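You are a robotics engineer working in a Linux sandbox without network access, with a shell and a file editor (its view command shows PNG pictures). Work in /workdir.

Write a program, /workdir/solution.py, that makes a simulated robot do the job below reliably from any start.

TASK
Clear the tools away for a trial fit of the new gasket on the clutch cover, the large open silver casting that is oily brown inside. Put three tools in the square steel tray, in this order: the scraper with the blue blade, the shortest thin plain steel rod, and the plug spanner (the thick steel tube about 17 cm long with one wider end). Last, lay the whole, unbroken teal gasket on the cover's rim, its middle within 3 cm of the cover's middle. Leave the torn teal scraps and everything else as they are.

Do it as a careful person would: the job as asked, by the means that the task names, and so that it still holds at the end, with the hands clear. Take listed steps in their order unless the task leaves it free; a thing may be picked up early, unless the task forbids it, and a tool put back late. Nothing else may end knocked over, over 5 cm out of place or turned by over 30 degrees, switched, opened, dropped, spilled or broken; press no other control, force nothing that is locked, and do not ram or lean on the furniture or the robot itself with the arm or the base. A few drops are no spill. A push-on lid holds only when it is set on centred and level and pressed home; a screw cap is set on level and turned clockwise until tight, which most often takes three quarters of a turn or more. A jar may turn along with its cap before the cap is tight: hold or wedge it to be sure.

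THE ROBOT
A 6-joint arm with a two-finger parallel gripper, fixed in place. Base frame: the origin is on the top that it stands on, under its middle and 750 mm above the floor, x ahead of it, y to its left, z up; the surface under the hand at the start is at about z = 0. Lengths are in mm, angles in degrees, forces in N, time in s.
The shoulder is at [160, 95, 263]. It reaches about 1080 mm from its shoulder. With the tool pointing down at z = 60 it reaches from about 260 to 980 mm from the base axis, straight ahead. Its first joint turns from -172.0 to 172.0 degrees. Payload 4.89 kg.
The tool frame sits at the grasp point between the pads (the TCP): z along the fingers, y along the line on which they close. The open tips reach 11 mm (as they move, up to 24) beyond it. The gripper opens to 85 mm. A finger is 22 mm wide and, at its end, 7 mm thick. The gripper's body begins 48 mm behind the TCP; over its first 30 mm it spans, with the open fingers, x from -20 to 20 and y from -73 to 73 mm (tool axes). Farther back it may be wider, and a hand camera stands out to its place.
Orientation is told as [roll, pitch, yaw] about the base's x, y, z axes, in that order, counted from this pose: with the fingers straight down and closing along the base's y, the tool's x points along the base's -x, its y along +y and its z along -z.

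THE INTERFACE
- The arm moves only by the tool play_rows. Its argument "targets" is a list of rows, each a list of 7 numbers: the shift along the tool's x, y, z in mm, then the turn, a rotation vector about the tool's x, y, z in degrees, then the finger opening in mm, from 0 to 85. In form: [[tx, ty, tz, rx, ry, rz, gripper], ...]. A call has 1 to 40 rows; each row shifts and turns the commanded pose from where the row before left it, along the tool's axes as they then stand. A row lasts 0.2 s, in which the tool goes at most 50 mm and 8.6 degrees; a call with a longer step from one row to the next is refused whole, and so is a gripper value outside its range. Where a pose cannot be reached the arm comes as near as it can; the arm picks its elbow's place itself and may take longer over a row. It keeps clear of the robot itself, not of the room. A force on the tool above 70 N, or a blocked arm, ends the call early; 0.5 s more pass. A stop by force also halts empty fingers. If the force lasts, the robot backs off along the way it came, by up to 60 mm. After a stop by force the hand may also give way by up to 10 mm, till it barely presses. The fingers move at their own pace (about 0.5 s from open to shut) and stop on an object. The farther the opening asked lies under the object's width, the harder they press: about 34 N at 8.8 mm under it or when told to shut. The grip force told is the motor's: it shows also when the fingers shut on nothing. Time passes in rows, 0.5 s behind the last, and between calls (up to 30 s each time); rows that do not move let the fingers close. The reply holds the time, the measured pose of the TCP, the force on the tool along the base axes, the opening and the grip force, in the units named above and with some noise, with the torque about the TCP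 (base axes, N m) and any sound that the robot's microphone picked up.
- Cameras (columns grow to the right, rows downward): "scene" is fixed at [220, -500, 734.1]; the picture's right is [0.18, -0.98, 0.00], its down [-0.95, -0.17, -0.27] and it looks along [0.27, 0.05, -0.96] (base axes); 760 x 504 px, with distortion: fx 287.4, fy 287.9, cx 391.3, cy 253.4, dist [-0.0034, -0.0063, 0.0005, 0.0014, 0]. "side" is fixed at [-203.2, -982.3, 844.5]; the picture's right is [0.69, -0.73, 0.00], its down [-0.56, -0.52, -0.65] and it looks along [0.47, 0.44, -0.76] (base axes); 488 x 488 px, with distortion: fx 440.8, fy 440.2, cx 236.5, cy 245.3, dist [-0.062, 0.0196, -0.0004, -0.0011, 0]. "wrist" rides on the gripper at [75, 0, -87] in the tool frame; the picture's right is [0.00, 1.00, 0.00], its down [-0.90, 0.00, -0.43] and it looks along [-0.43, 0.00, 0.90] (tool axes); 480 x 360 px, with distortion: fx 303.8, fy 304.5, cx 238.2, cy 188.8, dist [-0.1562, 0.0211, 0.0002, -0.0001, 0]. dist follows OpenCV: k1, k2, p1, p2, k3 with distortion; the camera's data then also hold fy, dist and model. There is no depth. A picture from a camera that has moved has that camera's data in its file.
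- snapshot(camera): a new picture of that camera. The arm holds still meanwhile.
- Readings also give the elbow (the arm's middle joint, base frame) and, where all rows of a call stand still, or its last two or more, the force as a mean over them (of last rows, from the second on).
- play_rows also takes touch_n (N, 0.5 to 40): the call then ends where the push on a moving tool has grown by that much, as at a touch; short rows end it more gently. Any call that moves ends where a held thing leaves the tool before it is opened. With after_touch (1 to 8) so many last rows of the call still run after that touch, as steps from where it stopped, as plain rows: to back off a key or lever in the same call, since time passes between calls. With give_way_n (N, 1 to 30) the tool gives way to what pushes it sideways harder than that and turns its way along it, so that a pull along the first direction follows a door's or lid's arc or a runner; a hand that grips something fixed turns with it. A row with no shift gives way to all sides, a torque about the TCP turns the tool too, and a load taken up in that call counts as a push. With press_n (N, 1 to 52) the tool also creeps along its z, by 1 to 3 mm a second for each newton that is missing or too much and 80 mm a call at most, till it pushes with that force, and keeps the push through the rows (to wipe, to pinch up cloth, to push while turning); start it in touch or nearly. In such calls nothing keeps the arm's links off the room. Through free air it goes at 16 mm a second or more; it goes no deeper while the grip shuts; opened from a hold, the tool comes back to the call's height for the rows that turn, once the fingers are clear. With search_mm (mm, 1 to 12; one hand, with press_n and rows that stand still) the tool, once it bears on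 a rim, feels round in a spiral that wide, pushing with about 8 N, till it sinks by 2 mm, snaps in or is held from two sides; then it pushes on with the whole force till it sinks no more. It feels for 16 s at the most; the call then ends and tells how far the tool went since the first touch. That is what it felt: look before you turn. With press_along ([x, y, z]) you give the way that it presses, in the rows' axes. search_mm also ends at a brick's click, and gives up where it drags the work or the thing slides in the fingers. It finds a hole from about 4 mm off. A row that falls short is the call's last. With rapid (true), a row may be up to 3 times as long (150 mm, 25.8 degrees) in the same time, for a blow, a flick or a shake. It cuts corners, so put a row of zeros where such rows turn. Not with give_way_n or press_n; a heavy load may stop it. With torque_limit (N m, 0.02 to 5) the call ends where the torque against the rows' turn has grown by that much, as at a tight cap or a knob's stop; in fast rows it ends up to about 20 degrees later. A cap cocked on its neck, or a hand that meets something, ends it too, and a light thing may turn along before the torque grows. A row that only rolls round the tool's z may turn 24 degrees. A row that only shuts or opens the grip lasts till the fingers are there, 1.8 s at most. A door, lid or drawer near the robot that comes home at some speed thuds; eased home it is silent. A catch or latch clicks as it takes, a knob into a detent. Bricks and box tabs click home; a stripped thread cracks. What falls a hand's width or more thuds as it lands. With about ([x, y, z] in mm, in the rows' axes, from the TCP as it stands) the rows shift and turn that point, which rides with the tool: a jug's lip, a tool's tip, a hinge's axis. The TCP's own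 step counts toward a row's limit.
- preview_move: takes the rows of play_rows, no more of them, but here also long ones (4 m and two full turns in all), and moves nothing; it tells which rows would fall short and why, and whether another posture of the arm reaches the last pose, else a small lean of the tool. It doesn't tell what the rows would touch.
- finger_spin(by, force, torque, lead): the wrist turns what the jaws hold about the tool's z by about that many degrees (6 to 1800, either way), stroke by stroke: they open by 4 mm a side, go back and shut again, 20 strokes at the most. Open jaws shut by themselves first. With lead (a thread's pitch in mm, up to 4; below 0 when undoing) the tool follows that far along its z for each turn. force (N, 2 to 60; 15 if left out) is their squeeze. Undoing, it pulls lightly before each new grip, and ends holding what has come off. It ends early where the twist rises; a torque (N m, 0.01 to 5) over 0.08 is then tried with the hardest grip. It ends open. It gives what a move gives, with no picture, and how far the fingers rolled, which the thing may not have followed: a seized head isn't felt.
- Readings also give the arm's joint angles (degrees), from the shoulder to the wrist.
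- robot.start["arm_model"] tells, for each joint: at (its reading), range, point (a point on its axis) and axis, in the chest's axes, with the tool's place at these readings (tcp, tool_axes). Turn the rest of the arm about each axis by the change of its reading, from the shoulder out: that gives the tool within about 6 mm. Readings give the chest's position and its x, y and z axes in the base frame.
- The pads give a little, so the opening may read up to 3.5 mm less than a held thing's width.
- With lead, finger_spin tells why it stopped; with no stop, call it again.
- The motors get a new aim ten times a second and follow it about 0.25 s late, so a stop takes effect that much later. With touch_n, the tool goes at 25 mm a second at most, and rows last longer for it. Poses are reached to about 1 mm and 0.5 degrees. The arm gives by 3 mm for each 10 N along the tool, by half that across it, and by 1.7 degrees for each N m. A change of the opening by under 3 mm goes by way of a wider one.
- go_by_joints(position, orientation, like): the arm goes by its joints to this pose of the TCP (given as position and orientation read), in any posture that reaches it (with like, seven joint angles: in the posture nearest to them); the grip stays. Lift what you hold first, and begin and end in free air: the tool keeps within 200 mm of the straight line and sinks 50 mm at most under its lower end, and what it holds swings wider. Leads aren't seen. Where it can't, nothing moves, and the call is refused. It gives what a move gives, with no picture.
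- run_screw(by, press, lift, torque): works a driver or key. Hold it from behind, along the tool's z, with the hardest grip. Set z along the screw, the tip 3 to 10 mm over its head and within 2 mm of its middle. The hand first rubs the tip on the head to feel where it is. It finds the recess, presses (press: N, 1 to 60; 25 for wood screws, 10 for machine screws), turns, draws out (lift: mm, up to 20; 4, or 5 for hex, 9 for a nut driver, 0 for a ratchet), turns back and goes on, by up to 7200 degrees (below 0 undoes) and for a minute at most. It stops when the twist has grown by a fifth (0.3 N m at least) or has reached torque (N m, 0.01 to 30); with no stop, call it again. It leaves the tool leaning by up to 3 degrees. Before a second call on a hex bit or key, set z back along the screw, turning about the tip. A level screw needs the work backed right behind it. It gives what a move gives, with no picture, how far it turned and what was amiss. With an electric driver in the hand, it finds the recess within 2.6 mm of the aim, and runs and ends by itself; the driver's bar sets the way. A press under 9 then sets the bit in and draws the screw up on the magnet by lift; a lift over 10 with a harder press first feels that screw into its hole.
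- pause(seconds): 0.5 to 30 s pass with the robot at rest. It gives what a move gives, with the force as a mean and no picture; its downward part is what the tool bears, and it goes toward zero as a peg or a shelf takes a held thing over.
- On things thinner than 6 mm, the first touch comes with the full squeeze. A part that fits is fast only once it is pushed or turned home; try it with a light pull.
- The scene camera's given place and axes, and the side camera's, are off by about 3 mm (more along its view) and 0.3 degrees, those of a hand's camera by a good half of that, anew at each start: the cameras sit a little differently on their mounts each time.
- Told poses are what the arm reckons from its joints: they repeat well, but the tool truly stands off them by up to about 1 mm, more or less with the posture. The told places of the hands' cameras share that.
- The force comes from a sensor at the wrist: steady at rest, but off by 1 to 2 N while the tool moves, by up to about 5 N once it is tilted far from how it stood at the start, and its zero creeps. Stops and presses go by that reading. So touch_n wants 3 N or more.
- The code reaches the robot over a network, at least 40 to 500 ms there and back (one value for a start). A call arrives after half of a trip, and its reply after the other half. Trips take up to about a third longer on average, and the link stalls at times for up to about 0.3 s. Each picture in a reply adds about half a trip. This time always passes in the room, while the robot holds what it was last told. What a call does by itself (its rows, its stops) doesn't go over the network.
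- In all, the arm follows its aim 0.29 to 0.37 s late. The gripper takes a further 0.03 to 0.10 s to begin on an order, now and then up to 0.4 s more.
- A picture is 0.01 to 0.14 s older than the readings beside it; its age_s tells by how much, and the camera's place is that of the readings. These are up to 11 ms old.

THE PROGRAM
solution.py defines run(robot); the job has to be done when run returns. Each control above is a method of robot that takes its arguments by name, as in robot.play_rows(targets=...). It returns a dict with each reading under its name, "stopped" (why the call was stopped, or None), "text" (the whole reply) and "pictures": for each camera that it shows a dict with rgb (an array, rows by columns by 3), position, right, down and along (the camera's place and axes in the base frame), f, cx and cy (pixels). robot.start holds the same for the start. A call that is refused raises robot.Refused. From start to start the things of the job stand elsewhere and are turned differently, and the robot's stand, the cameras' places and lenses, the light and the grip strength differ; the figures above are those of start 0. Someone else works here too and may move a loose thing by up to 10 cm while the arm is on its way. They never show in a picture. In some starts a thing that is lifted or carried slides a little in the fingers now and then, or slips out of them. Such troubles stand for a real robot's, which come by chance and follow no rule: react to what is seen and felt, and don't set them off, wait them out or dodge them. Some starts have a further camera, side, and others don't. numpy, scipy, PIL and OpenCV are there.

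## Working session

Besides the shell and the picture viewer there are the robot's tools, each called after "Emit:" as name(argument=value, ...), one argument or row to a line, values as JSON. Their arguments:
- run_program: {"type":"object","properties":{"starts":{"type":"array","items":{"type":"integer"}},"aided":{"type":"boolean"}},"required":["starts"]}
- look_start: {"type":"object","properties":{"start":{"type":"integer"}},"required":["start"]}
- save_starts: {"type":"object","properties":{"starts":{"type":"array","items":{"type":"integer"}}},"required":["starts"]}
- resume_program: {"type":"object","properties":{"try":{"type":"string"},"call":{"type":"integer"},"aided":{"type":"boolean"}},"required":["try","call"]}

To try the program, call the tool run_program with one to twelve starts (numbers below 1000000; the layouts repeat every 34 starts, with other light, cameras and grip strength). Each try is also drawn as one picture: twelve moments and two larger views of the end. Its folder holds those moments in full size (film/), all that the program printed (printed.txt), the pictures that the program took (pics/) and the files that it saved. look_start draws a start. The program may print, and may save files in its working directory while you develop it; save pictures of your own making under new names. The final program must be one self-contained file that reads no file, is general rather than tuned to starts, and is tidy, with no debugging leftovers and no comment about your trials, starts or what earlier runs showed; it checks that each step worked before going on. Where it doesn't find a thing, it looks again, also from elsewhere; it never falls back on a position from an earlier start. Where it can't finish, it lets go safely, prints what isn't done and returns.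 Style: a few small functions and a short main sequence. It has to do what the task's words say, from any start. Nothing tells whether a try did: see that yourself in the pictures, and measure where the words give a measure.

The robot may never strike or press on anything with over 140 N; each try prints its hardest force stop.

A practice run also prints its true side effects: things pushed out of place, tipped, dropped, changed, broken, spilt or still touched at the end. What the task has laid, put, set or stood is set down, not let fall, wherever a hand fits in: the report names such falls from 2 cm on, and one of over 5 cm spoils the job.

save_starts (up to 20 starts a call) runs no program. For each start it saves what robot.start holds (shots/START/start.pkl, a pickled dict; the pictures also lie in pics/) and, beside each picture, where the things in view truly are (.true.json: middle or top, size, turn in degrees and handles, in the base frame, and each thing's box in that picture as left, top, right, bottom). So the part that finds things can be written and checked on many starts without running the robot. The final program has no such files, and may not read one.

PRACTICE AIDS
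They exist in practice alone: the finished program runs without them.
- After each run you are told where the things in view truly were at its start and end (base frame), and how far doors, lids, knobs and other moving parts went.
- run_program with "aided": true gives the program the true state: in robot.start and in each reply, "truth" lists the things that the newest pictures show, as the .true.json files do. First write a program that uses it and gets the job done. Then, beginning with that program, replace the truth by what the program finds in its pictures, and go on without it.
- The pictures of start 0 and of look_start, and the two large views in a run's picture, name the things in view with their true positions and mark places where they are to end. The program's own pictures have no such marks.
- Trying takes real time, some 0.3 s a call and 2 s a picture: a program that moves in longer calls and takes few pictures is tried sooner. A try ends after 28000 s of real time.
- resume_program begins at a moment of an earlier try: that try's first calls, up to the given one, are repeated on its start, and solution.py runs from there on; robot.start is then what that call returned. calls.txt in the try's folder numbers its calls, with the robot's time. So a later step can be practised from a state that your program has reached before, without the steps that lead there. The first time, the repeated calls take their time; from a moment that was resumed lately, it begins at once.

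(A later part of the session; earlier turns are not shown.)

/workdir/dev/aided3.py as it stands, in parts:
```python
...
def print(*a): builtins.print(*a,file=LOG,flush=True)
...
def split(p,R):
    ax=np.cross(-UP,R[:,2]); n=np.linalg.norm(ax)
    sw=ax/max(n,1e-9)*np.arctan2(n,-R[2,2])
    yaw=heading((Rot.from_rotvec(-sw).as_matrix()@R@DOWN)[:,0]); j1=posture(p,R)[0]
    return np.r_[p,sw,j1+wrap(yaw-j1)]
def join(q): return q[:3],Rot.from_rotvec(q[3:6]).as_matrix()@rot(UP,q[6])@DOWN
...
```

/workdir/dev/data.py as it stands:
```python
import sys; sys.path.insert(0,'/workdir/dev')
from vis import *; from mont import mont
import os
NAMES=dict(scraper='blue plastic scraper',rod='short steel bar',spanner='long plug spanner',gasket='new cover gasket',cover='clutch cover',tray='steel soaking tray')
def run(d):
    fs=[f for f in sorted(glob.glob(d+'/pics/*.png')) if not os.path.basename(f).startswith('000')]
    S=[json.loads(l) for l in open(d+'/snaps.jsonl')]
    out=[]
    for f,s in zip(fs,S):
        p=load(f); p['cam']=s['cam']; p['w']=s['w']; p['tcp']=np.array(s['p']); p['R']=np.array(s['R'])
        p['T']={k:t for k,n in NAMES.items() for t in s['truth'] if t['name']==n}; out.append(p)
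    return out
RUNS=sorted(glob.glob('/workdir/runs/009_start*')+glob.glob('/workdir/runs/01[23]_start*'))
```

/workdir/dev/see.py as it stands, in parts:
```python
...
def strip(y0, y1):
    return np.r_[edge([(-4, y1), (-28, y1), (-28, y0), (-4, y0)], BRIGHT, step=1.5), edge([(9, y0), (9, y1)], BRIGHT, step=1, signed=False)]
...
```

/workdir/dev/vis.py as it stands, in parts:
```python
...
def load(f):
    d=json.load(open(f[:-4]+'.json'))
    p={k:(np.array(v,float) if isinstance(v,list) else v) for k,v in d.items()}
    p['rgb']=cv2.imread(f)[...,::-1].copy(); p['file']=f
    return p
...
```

View /workdir/view/m1.png

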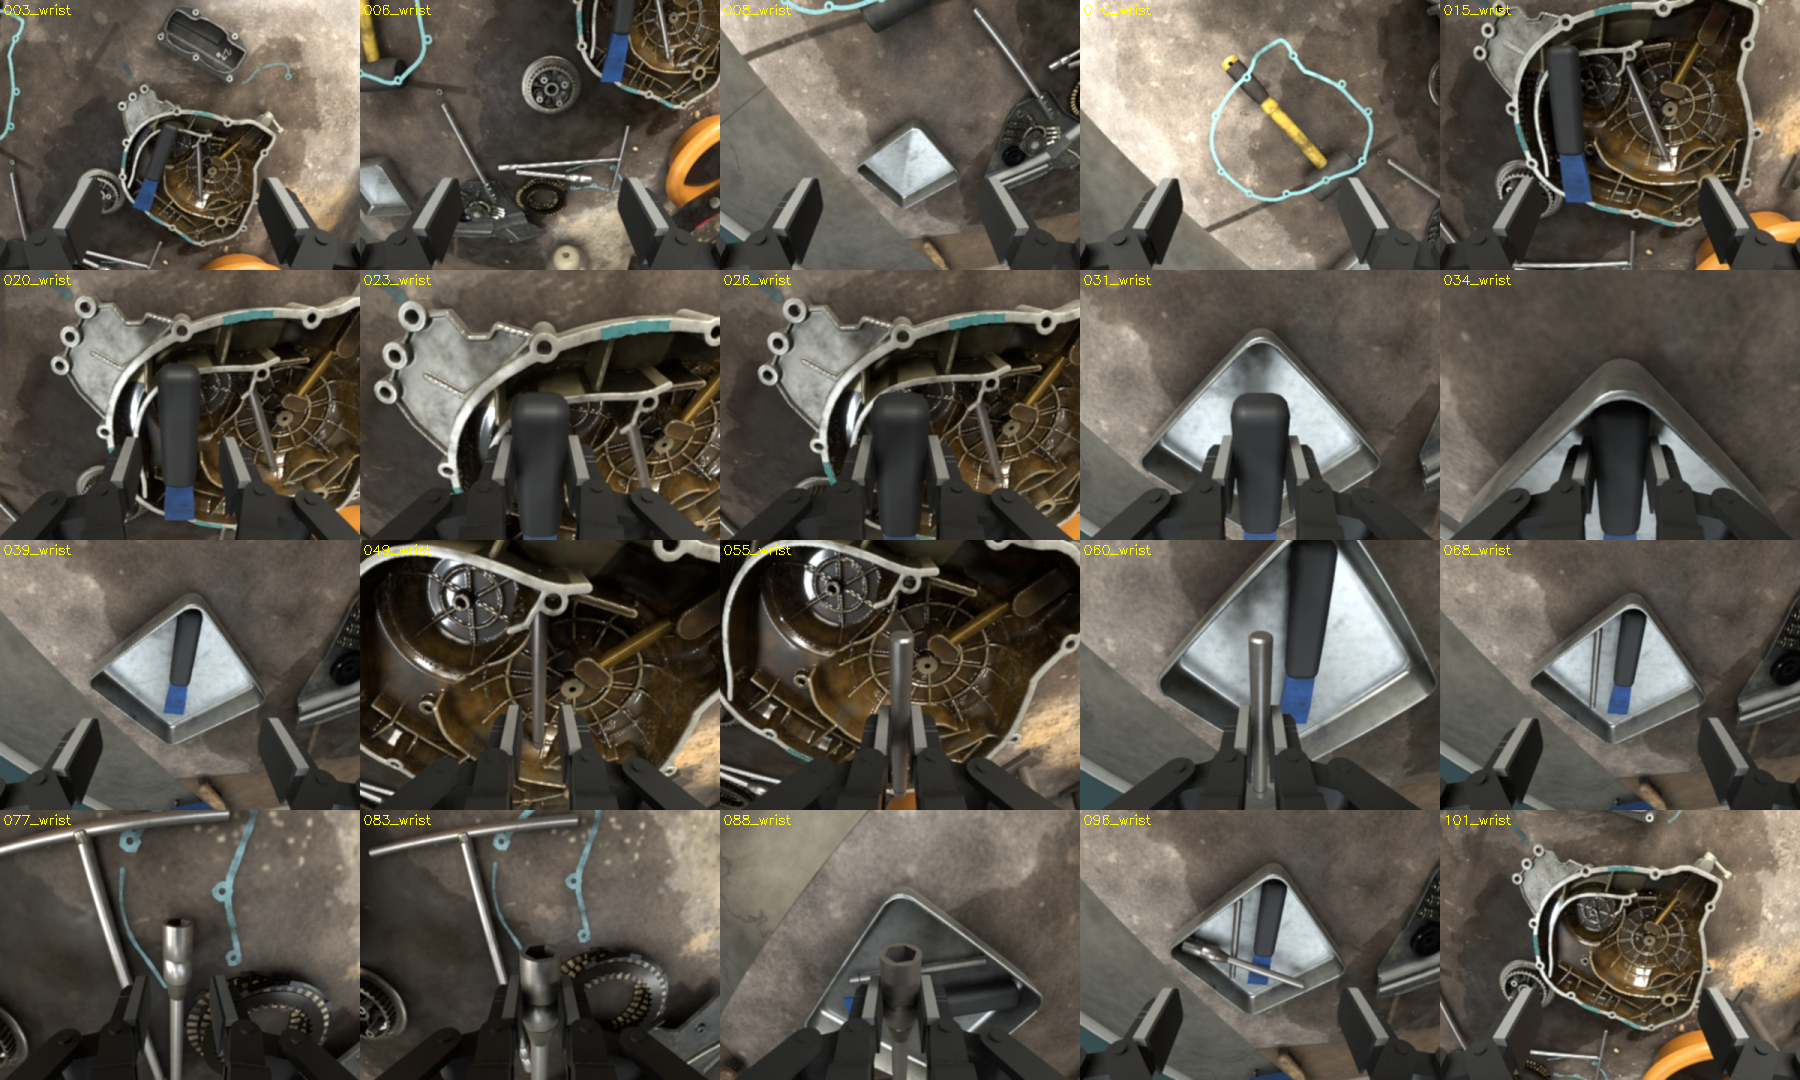

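View /workdir/view/m2.png

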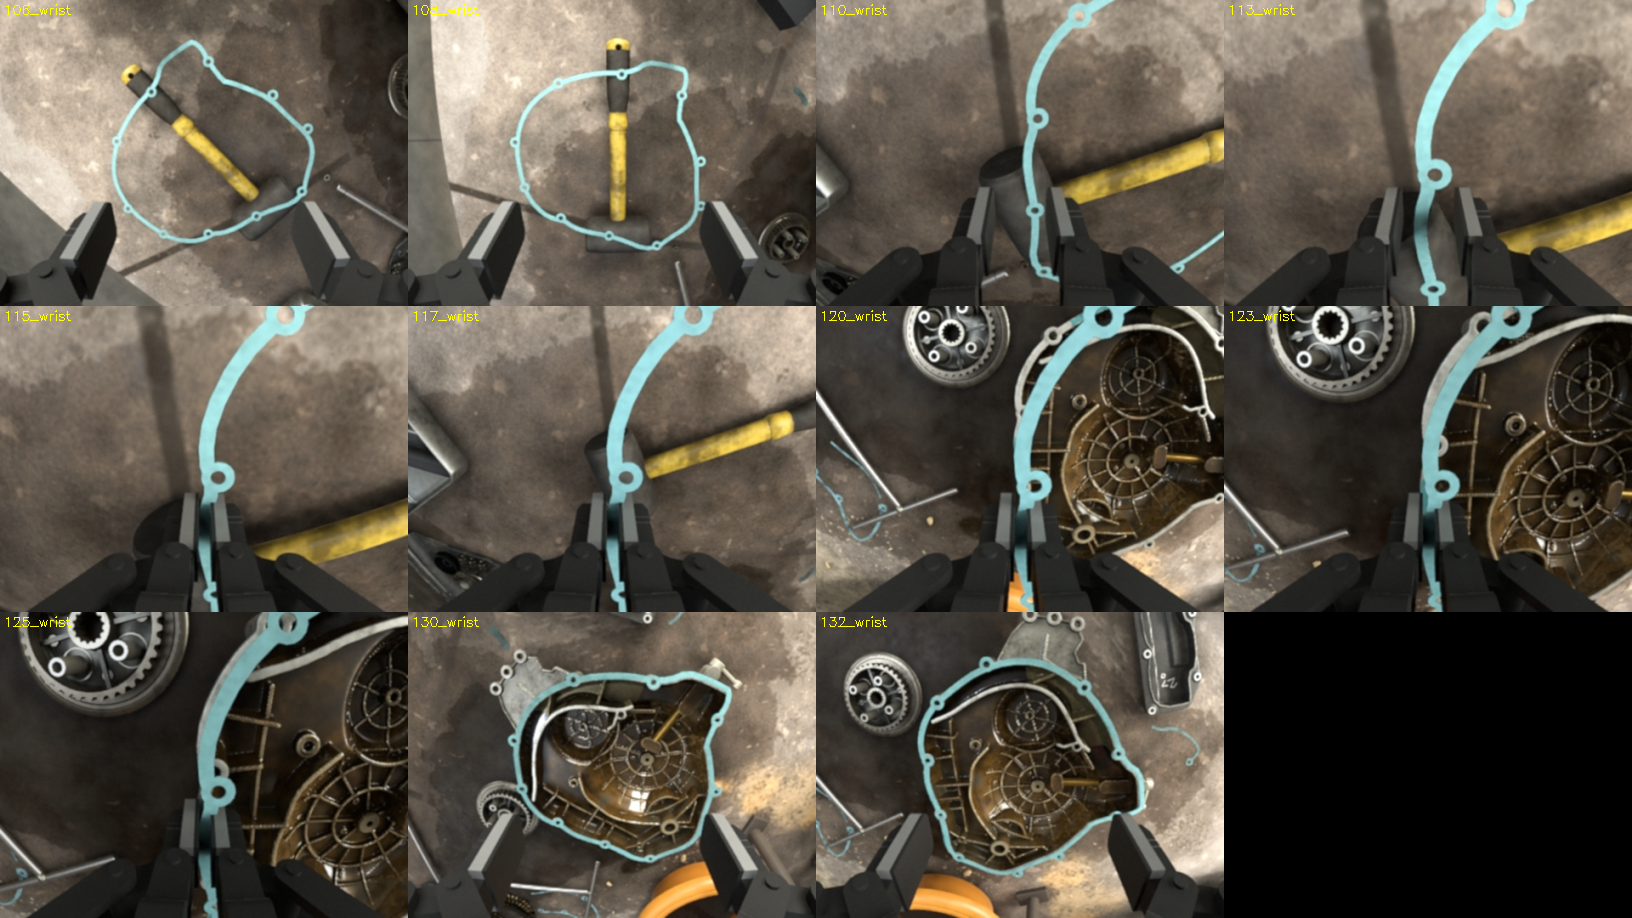

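```bash
cd /workdir/dev; cat slides.py; python3 slides.py | head -70
```

```text
import sys; sys.path.insert(0,'dev')
from data import *
for d in sorted(glob.glob('runs/009_*')+glob.glob('runs/012_*')+glob.glob('runs/013_*')):
    S=[json.loads(l) for l in open(d+'/snaps.jsonl')]
    out=[]
    for k,(lo,hi) in dict(scraper=(26,30),rod=(8,11),spanner=(18,21),gasket=(5,7.5)).items():
        H=[]
        for s in S:
            t=[t for t in s['truth'] if t['name']==NAMES[k]]
            if lo<s['w']<hi and s['cam']=='wrist' and t and s['p'][2]>100:
                h=np.array(s['R']).T@(np.array(t[0]['centre'])-s['p'])
                if np.linalg.norm(h)<150: H.append(h)
        H=np.array(H); out.append(f"{k} {np.ptp(H,axis=0).round(0)} z{H[-1,2]:.0f}" if len(H) else k)
    L=open(d+'/log.txt').read()
    print(d[5:],' '.join(out),'MOVED' in L,'LOST' in L,[l[4:28] for l in L.split('\n') if l.startswith('off') and 'short' in l])
```

```bash
cd /workdir; python3 dev/slides.py | cut -c1-200; cat runs/009_start8/log.txt | sed -n '/== gasket/,$p' | cut -c1-220 | head -30; cat runs/009_start23/log.txt | head -20 | cut -c1-220
```

```text
009_start10 scraper [1. 0. 1.] z19 rod [0. 1. 0.] z17 spanner [0. 1. 0.] z16 gasket [0. 0. 1.] z13 False False []
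009_start11 scraper [1. 0. 5.] z29 rod [1. 0. 0.] z17 spanner [1. 0. 8.] z24 gasket [1. 0. 7.] z19 False False []
009_start12 scraper [0. 0. 1.] z20 rod [0. 0. 1.] z17 spanner [1. 2. 0.] z15 gasket [0. 0. 0.] z11 False False ["[  1.  -33.9   0.1] ot's"]
009_start13 scraper [0. 1. 0.] z20 rod [0. 1. 1.] z17 spanner [0. 0. 5.] z23 gasket [1. 0. 0.] z12 False False []
009_start14 scraper [0. 1. 1.] z20 rod [0. 1. 0.] z17 spanner [0. 1. 1.] z16 gasket [1. 0. 0.] z14 False False ["[ -6.  -39.1   0.1] 's b", "[-342.4 -319.3   -6. ] '"]
009_start16 scraper [1. 1. 4.] z23 rod [1. 1. 0.] z17 spanner [1. 1. 5.] z20 gasket [0. 0. 0.] z12 False False []
009_start2 scraper [0. 0. 1.] z21 rod [0. 0. 1.] z17 spanner [0. 1. 3.] z18 gasket [0. 1. 4.] z16 False False []
009_start23 scraper [1. 1. 1.] z20 rod [1. 1. 1.] z17 spanner [0. 1. 3.] z18 gasket [1. 0. 0.] z11 False True []
009_start6 scraper [1. 0. 1.] z19 rod [0. 1. 1.] z18 spanner [1. 0. 1.] z15 gasket [0. 0. 0.] z15 False False []
009_start7 scraper [0. 0. 1.] z19 rod [1. 1. 1.] z16 spanner [1. 2. 1.] z17 gasket [1. 1. 1.] z11 False False []
009_start8 scraper [0. 0. 0.] z19 rod [0. 1. 0.] z17 spanner [0. 1. 0.] z15 gasket [0. 0. 0.] z46 False False []
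009_start9 scraper [1. 1. 2.] z23 rod [1. 1. 0.] z17 spanner [1. 1. 1.] z15 gasket [0. 1. 0.] z14 False False []
012_start15 scraper [1. 0. 1.] z18 rod [0. 1. 0.] z16 spanner [1. 1. 0.] z16 gasket [0. 0. 0.] z13 False False ["[ -0.4 -27.2   0. ] t's "]
013_start17 scraper [0. 1. 2.] z22 rod [1. 0. 1.] z16 spanner [0. 1. 5.] z20 gasket [1. 1. 3.] z15 False False []
013_start18 scraper [1. 1. 1.] z19 rod [1. 0. 1.] z18 spanner [1. 0. 1.] z17 gasket [0. 0. 0.] z11 False False []
013_start19 scraper [1. 1. 0.] z19 rod [1. 0. 1.] z16 spanner [2. 1. 9.] z24 gasket [1. 0. 1.] z12 False False []
013_start20 scraper [0. 1. 5.] z25 rod [0. 0. 2.] z18 spanner [1. 1. 3.] z19 gasket [1. 1. 1.] z18 False False []
013_start21 scraper [1. 0. 1.] z19 rod [0. 1. 0.] z16 spanner [1. 1. 1.] z15 gasket [0. 1. 0.] z11 False False []
013_start22 scraper [1. 0. 1.] z20 rod [1. 0. 1.] z17 spanner [1. 1. 1.] z16 gasket [0. 1. 1.] z12 False False []
013_start24 scraper [0. 0. 0.] z19 rod [1. 0. 0.] z17 spanner [1. 1. 4.] z21 gasket [1. 0. 1.] z12 False False []
013_start25 scraper [1. 1. 1.] z20 rod [1. 0. 1.] z17 spanner [0. 1. 0.] z15 gasket [1. 0. 1.] z11 False False []
013_start26 scraper [0. 2. 2.] z22 rod [1. 1. 1.] z18 spanner [1. 1. 1.] z15 gasket [0. 1. 1.] z13 False False []
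013_start27 scraper [1. 0. 1.] z21 rod [1. 2. 0.] z16 spanner [1. 1. 0.] z16 gasket [1. 1. 1.] z13 False False []
013_start28 scraper [0. 1. 0.] z20 rod [1. 1. 0.] z16 spanner [1. 1. 8.] z23 gasket [1. 0. 1.] z12 False False []
013_start29 scraper [1. 1. 0.] z20 rod [0. 0. 1.] z18 spanner [0. 1. 1.] z16 gasket [1. 1. 0.] z12 False False []
== gasket
   truth 139.3 new cover gasket [121.0, -490.0, 42.0] -45.0 7 in hand [-11. 110.  12.] tcp [ 152. -594.   66.]
fingers 0 6.5 20.2 [-0.5, 0.4, 0.6] 139.3
   truth 142.0 new cover gasket [120.0, -499.0, 78.0] -42.0 22 in hand [ -6. 107.  46.] tcp [ 152. -595.  135.]
w 6.8
   truth 147.3 new cover gasket [474.0, -197.0, 72.0] -31.0 33 in hand [ 18. 102.  55.] tcp [ 531. -283.  126.]
   truth 147.3 clutch cover [544.0, -30.0, 31.0] -10.0 0 in hand [-114.  226.   96.] tcp [ 531. -283.  126.]
   truth 149.6 new cover gasket [477.0, -192.0, 69.0] -32.0 31 in hand [ 14. 103.  54.] tcp [ 531. -281.  122.]
   truth 149.6 clutch cover [546.0, -24.0, 31.0] -10.0 0 in hand [-118.  228.   93.] tcp [ 531. -281.  122.]
stopped stopped in row 4: the force on the tool changed by as much as was aske [ 531.3 -281.1  121.5] [-2.1, 1.1, -0.2] goal [ 530.7 -281.7   75.9]
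   truth 151.7 new cover gasket [478.0, -194.0, 65.0] -34.0 29 in hand [ 16. 102.  57.] tcp [ 532. -282.  123.]
fingers 12 12.4 0.5 [0.1, -1.2, 0.5] 151.7
   truth 153.0 new cover gasket [472.0, -205.0, 4.0] -36.0 1 in hand [ 25.  94. 177.] tcp [ 531. -282.  182.]
== blue plastic scraper
fingers 0 28.1 44.7 [-0.5, 0.4, 0.1] 25.7
   truth 27.6 blue plastic scraper [415.0, -264.0, 100.0] -44.0 0 in hand [-51.   0.  20.] tcp [ 377. -227.  115.]
w 28.1
plan (360.0, 17, 12)
   truth 31.2 blue plastic scraper [357.0, -606.0, 94.0] -60.0 0 in hand [-52.   1.  20.] tcp [ 330. -560.  110.]
   truth 34.3 blue plastic scraper [348.0, -719.0, 11.0] -75.0 0 in hand [106.  -2.  76.] tcp [ 333. -803.  110.]
stopped stopped in row 10: the held thing left the tool; the commanded pose is [ 333.1 -803.1  110.3] [0.2, 0.9, -1.1] goal [ 337.5 -956.5  110.3]
w 0.0
LOST on way 2
== blue plastic scraper
off [-3.8  1.2  2.1] , -23.0]
elbow: [89.0, -68.2, 681.9]
joints allow a turn about the tool's z of: [190.0, -150.0]
chest position: [0.2, 0.1, 263.1]
chest axes: [[1.0, 0.0001, 0.0], [-0.0001, 1.0, 0.0], [0.0, 0.0, 1.0]]
fingers 0 28.1 44.4 [-0.1, 0.3, 1.0] 49.6
   truth 52.1 blue plastic scraper [348.0, -719.0, 100.0] -75.0 0 in hand [-52.  -0.  20.] tcp [ 334. -667.  115.]
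w 28.1
plan (360.0, 17, 12)
```

```bash
cd /workdir; python3 - <<'E'
import glob,re,json,numpy as np
for d in sorted(glob.glob('runs/009_*')+glob.glob('runs/01[23]_*')):
    out=[]
    for l in open(d+'/log.txt'):
        if l.startswith('=='): out.append('|'+l.split()[-1][:4])
        if l.startswith('plan'): out.append(l[l.index(',')+1:].strip().replace(' ','')[:-1])
        if l.startswith('stopped'):
            v=re.findall(r'\[([^\]]*)\]',l); p=np.array(v[0].split(),float); g=np.array(v[-1].split(),float); out.append('+%.0f'%(p[2]-g[2]))
    print(d[9:],' '.join(out))
t=json.load(open(sorted(glob.glob('shots/0/pics/*scene.true.json'))[0]))
for o in (t if isinstance(t,list) else t['things']): print(o['name'],o.get('centre') or o.get('top'),o.get('size'),o.get('yaw'),o.get('tilt'))
E
```

```text
start10 |scra 11,0 +10 |bar 18,-2 +15 |span 10,16 +10 |gask +10
start11 |scra 5,0 +8 |bar 12,0 +14 |span 0,0 +10 |gask +11
start12 |scra 5,0 +7 |bar 12,0 +14 |span 0,0 +9 |gask +11
start13 |scra 5,0 +8 |bar 12,0 +14 |span 0,0 +10 |gask +10
start14 |scra 5,0 +7 |bar 12,0 +14 |span 4,-8 +10 |gask +10
start16 |scra 13,-6 +11 |bar 18,-4 +15 |span 10,8 +10 |gask +10
start2 |scra 15,-6 +14 |bar 22,-2 +16 |span 14,10 +10 |gask +10
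start23 |scra 17,12 +0 |scra 17,12 +16 |bar 26,10 +17 |span 16,-12 +12 |gask +11
start6 |scra 5,0 +7 |bar 12,0 +14 |span 0,6 +9 |gask +10
start7 |scra 5,0 +7 |bar 12,0 +14 |span 0,0 +10 |gask +11
start8 |scra 5,0 +6 |bar 12,0 +14 |span 0,0 +10 |gask +46
start9 |scra 5,0 +8 |bar 12,0 +14 |span 0,0 +10 |gask +11
start15 |scra 5,0 +6 |bar 12,0 +14 |span 0,0 +10 |gask +10
start17 |scra 5,0 +7 |bar 12,0 +14 |span 0,-2 +9 |gask +11
start18 |scra 5,0 +6 |bar 12,0 +14 |span 8,12 +11 |gask +11
start19 |scra 5,0 +7 |bar 12,0 +14 |span 0,0 +10 |gask +11
start20 |scra 5,0 +8 |bar 12,0 +15 |span 0,0 +11 |gask +12
start21 |scra 5,0 +6 |bar 12,0 +14 |span 0,0 +12 |gask +11
start22 |scra 5,0 +7 |bar 12,0 +14 |span 0,0 +10 |gask +11
start24 |scra 7,0 +8 |bar 14,2 +15 |span 10,-12 +11 |gask +11
start25 |scra 5,0 +7 |bar 12,0 +14 |span 0,4 +9 |gask +11
start26 |scra 5,0 +7 |bar 12,0 +14 |span 0,0 +10 |gask +10
start27 |scra 9,4 +10 |bar 18,0 +15 |span 10,-12 +10 |gask +10
start28 |scra 5,0 +7 |bar 12,0 +14 |span 6,-4 +20 |gask +10
start29 |scra 11,0 +10 |bar 18,2 +15 |span 12,-14 +10 |gask +10
blue plastic scraper [380.0, -229.0, 73.0] [178.0, 32.0, 22.0] -45.0 0
steel soaking tray [235.0, -895.0, 20.0] [170.0, 170.0, 40.0] 1.0 0
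short steel bar [436.0, -164.0, 24.0] [122.0, 71.0, 10.0] -49.0 2
long plug spanner [561.0, -521.0, 10.0] [34.0, 175.0, 21.0] -45.0 9
new cover gasket [53.0, -493.0, 43.0] [272.0, 281.0, 1.0] -45.0 7
clutch cover [418.0, -182.0, 31.0] [280.0, 305.0, 63.0] -45.0 0
folding footrest [569.0, -157.0, 303.0] None None None
rear brake pedal [621.0, -282.0, 264.0] None None None
clutch release lever [405.0, -50.0, 31.0] None None None
clutch hub [401.0, -378.0, 16.0] [111.0, 111.0, 32.0] -45.0 0
dried mud crumb [662.0, -190.0, 4.0] [16.0, 10.0, 7.0] -45.0 2
gasket scrap [203.0, -207.0, 1.0] [28.0, 30.0, 1.0] -45.0 0
black breather cover [221.0, -64.0, 10.0] [97.0, 155.0, 20.0] -45.0 0
torn gasket strip [324.0, 29.0, 1.0] [65.0, 85.0, 1.0] -45.0 0
T-handle socket wrench [539.0, -478.0, 7.0] [179.0, 280.0, 25.0] -45.0 2
yellow oil pump gear [820.0, -300.0, 278.0] None None None
```

```bash
cd /workdir; python3 - <<'E'
import pickle,glob,numpy as np,json
for s in range(34):
    d=pickle.load(open(f'shots/{s}/start.pkl','rb')); p=np.array(d['position'])
    t=json.load(open(sorted(glob.glob(f'shots/{s}/pics/*scene.true.json'))[0])); t=t if isinstance(t,list) else t['things']
    c=[o['centre'] for o in t if o['name']=='clutch cover']; tr=[(o['centre'][:2],o['yaw']) for o in t if 'tray' in o['name']]
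    print(s,p.round(),np.round(d['orientation']),'r %.0f h %.0f'%(np.hypot(p[0]-60,p[1]),np.degrees(np.arctan2(p[1],p[0]-60))),c and c[0][:2],tr,list(d['pictures']))
print(d.keys())
E
python3 -c "import scipy;print(scipy.__version__)"
```

```text
0 [ 432. -195.  269.] [0. 0. 0.] r 420 h -28 [418.0, -182.0] [([235.0, -895.0], 1.0)] ['scene', 'wrist', 'side']
1 [ 411. -216.  335.] [0. 0. 0.] r 412 h -32 [454.0, -147.0] [([257.0, -882.0], -96.0)] ['scene', 'wrist', 'side']
2 [ 178. -396.  327.] [0. 0. 0.] r 413 h -73 [454.0, -147.0] [([350.0, -984.0], 10.0)] ['scene', 'wrist', 'side']
3 [ 285. -460.  254.] [0. 0. 0.] r 513 h -64 [454.0, -218.0] [([232.0, -933.0], 79.0)] ['scene', 'wrist', 'side']
4 [ 297. -456.  306.] [0. 0. 0.] r 514 h -63 [454.0, -218.0] [([237.0, -903.0], -146.0)] ['scene', 'wrist', 'side']
5 [  49. -515.  322.] [ 0. -0. -0.] r 515 h -91 [489.0, -182.0] [([284.0, -848.0], -38.0)] ['scene', 'wrist', 'side']
6 [ 164. -453.  294.] [0. 0. 0.] r 464 h -77 [454.0, -218.0] [([221.0, -935.0], 65.0)] ['scene', 'wrist', 'side']
7 [ 221. -503.  290.] [ 0. -0. -0.] r 528 h -72 [489.0, -182.0] [([283.0, -847.0], 145.0)] ['scene', 'wrist', 'side']
8 [ 476. -354.  323.] [-0.  0.  0.] r 546 h -40 [489.0, -182.0] [([255.0, -817.0], -106.0)] ['scene', 'wrist', 'side']
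9 [ 458. -142.  330.] [ 0. -0.  0.] r 423 h -20 [454.0, -147.0] [([150.0, -781.0], -47.0)] ['scene', 'wrist', 'side']
10 [ 509. -235.  263.] [ 0.  0. -0.] r 507 h -28 [454.0, -218.0] [([345.0, -973.0], -8.0)] ['scene', 'wrist', 'side']
11 [ 372. -484.  284.] [0. 0. 0.] r 576 h -57 [489.0, -182.0] [([286.0, -866.0], 71.0)] ['scene', 'wrist', 'side']
12 [  83. -453.  350.] [-0.  0.  0.] r 453 h -87 [454.0, -147.0] [([237.0, -818.0], 84.0)] ['scene', 'wrist', 'side']
13 [ 508. -371.  284.] [0. 0. 0.] r 581 h -40 [489.0, -182.0] [([276.0, -867.0], -68.0)] ['scene', 'wrist', 'side']
14 [ -16. -510.  327.] [0. 0. 0.] r 516 h -98 [454.0, -218.0] [([335.0, -924.0], -42.0)] ['scene', 'wrist', 'side']
15 [  57. -530.  260.] [0. 0. 0.] r 530 h -90 [454.0, -218.0] [([271.0, -889.0], 48.0)] ['scene', 'wrist', 'side']
16 [ 138. -462.  349.] [0. 0. 0.] r 469 h -80 [489.0, -182.0] [([357.0, -969.0], 105.0)] ['scene', 'wrist', 'side']
17 [ 426. -456.  314.] [0. 0. 0.] r 585 h -51 [489.0, -182.0] [([333.0, -880.0], 145.0)] ['scene', 'wrist', 'side']
18 [ 516. -202.  297.] [-0.  0.  0.] r 499 h -24 [489.0, -182.0] [([299.0, -947.0], -114.0)] ['scene', 'wrist', 'side']
19 [ 338. -400.  322.] [0. 0. 0.] r 487 h -55 [489.0, -182.0] [([313.0, -854.0], 46.0)] ['scene', 'wrist', 'side']
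20 [582. -16. 263.] [ 0. -0.  0.] r 522 h -2 [489.0, -182.0] [([280.0, -844.0], 85.0)] ['scene', 'wrist', 'side']
21 [ 167. -618.  306.] [0. 0. 0.] r 627 h -80 [489.0, -182.0] [([156.0, -826.0], 39.0)] ['scene', 'wrist', 'side']
22 [ 234. -546.  352.] [0. 0. 0.] r 573 h -72 [454.0, -147.0] [([290.0, -839.0], 156.0)] ['scene', 'wrist', 'side']
23 [ 148. -415.  263.] [0. 0. 0.] r 424 h -78 [454.0, -218.0] [([308.0, -1016.0], 16.0)] ['scene', 'wrist', 'side']
24 [ 218. -398.  267.] [0. 0. 0.] r 428 h -68 [489.0, -182.0] [([387.0, -946.0], -48.0)] ['scene', 'wrist', 'side']
25 [ 226. -483.  338.] [0. 0. 0.] r 511 h -71 [489.0, -182.0] [([301.0, -894.0], 151.0)] ['scene', 'wrist', 'side']
26 [ 439. -237.  361.] [0. 0. 0.] r 447 h -32 [489.0, -182.0] [([287.0, -895.0], -51.0)] ['scene', 'wrist', 'side']
27 [ 468. -314.  335.] [ 0.  0. -0.] r 515 h -38 [454.0, -218.0] [([310.0, -980.0], -150.0)] ['scene', 'wrist', 'side']
28 [ 363. -419.  358.] [0. 0. 0.] r 517 h -54 [489.0, -182.0] [([390.0, -908.0], -48.0)] ['scene', 'wrist', 'side']
29 [ 256. -578.  286.] [0. 0. 0.] r 611 h -71 [489.0, -182.0] [([316.0, -983.0], 126.0)] ['scene', 'wrist', 'side']
30 [  19. -560.  254.] [0. 0. 0.] r 561 h -94 [489.0, -182.0] [([319.0, -911.0], -96.0)] ['scene', 'wrist', 'side']
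31 [ 180. -518.  272.] [0. 0. 0.] r 532 h -77 [454.0, -147.0] [([362.0, -946.0], 173.0)] ['scene', 'wrist', 'side']
32 [471. -54. 288.] [0. 0. 0.] r 415 h -8 [454.0, -147.0] [([191.0, -860.0], -130.0)] ['scene', 'wrist', 'side']
33 [ 440. -178.  270.] [0. 0. 0.] r 420 h -25 [489.0, -182.0] [([362.0, -921.0], 10.0)] ['scene', 'wrist', 'side']
dict_keys(['stopped', 'text', 't', 'position', 'orientation', 'ft_force', 'torque', 'gripper_width', 'finger_force', 'joint angles', 'elbow', 'chest position', 'chest axes', 'pictures', 'arm_model'])
1.16.1
```

```bash
cd /workdir/dev; cat t5.py; cat t2.py
```

```text
from t1 import *
from multiprocessing import Pool
cv2.setNumThreads(1)
def one(d):
    r=crun(d); out={}
    for k in sys.argv[1:]:
        sh=SH[k]; c0,A0=truth(r[0],k); T=[0];F=[(0,0,0)]
        for p in r[:4]:
            v=V(p); mid=v.eye-v.axes[2]*v.eye[2]/v.axes[2,2]
            for h in sh.heights:
                for s0,c,A in sweep(sh,v,mid,380,h):
                    s,c,A=refine(sh,[v],c,A,'xyw' if k!='gasket' else None)
                    e=err(k,c,A,c0,A0)
                    if np.hypot(*e[:2])<25 and abs(e[3])<12: T.append(s)
                    elif np.hypot(*e[:2])>=dict(scraper=70,tray=60).get(k,25): F.append((round(s,2),*(c[:2]-r[0]['T']['cover']['centre'][:2]).round()))
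        out[k]=(round(max(T),2),max(F))
    return d,out
if __name__=='__main__':
    t0=time.time()
    for d,o in Pool(2).map(one,RUNS[12:]): print(d[-7:],' | '.join('%s %.2f F %.2f (%d,%d)'%(k,t,*f) for k,(t,f) in o.items()))
    print(time.time()-t0)
from t1 import *
np.set_printoptions(precision=2,suppress=True,linewidth=200)
import pickle
out={}
for d in RUNS:
    r=run(d); S=camera_error([V(p) for p in r[:4]],[(p['tcp'],p['R']) for p in r[:4]])
    out[d]=np.median(S,0)[:3]; print(d[-12:],np.median(S,0),S.std(0),(r[0]['R'].T@(r[0]['position']-r[0]['tcp'])))
print(np.mean(list(out.values()),0),np.std(list(out.values()),0)); pickle.dump(out,open('/workdir/dev/cal.pkl','wb'))
```

```bash
cd /workdir/dev; python3 - <<'E'
import numpy as np
d=np.load('gasket.npz'); P=d['P']*[1.0075*1.014,1.014]; L=d['lugs']*[1.0075*1.014,1.014]
print(len(P)); print([tuple(float(x) for x in np.round(p*2)/2) for p in P]); print([tuple(float(x) for x in np.round(p*2)/2) for p in L])
print([tuple(int(x) for x in np.round(p)) for p in P])
E
```

```text
59
[(90.0, 120.0), (79.5, 124.5), (67.5, 126.0), (18.5, 123.5), (6.0, 122.0), (-5.5, 119.5), (-16.5, 115.5), (-42.5, 103.5), (-55.5, 96.5), (-60.0, 95.0), (-75.0, 96.0), (-102.0, 102.5), (-113.0, 104.0), (-120.0, 103.5), (-123.0, 102.0), (-125.0, 100.0), (-128.0, 91.5), (-131.5, 72.5), (-133.0, 62.0), (-133.5, 54.0), (-132.0, 47.5), (-125.0, 35.0), (-121.5, 24.5), (-120.5, 15.0), (-118.5, -19.0), (-116.5, -32.5), (-114.0, -45.5), (-106.5, -67.5), (-96.5, -87.0), (-90.5, -96.0), (-83.5, -104.0), (-77.0, -110.5), (-70.0, -116.0), (-62.0, -120.5), (-53.0, -124.5), (-43.5, -127.5), (-34.0, -130.0), (-16.0, -131.5), (5.5, -130.0), (32.0, -125.0), (41.5, -122.5), (50.0, -119.0), (57.5, -114.5), (65.5, -109.0), (72.0, -102.5), (77.5, -96.0), (82.5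, -86.0), (90.5, -65.0), (98.0, -52.5), (101.0, -45.5), (113.0, 3.5), (118.5, 19.0), (129.0, 44.0), (131.5, 53.5), (131.0, 59.5), (129.5, 65.0), (123.0, 78.5), (101.0, 110.0), (95.5, 116.0)]
[(67.0, 133.0), (1.0, 129.0), (-90.5, 98.5), (128.0, 69.0), (-118.0, 15.5), (111.0, -2.5), (-107.0, -70.5), (83.0, -72.5), (37.5, -124.0), (-27.5, -134.5)]
[(90, 120), (80, 124), (68, 126), (18, 123), (6, 122), (-6, 119), (-16, 116), (-42, 104), (-55, 96), (-60, 95), (-75, 96), (-102, 102), (-113, 104), (-120, 103), (-123, 102), (-125, 100), (-128, 91), (-132, 72), (-133, 62), (-133, 54), (-132, 48), (-125, 35), (-122, 25), (-120, 15), (-119, -19), (-117, -33), (-114, -45), (-107, -67), (-97, -87), (-90, -96), (-84, -104), (-77, -111), (-70, -116), (-62, -120), (-53, -125), (-44, -128), (-34, -130), (-16, -132), (5, -130), (32, -125), (41, -122), (50, -119), (58, -115), (65, -109), (72, -103), (77, -96), (83, -86), (90, -65), (98, -52), (101, -45), (113, 4), (118, 19), (129, 44), (131, 54), (131, 59), (130, 65), (123, 79), (101, 110), (96, 116)]
```

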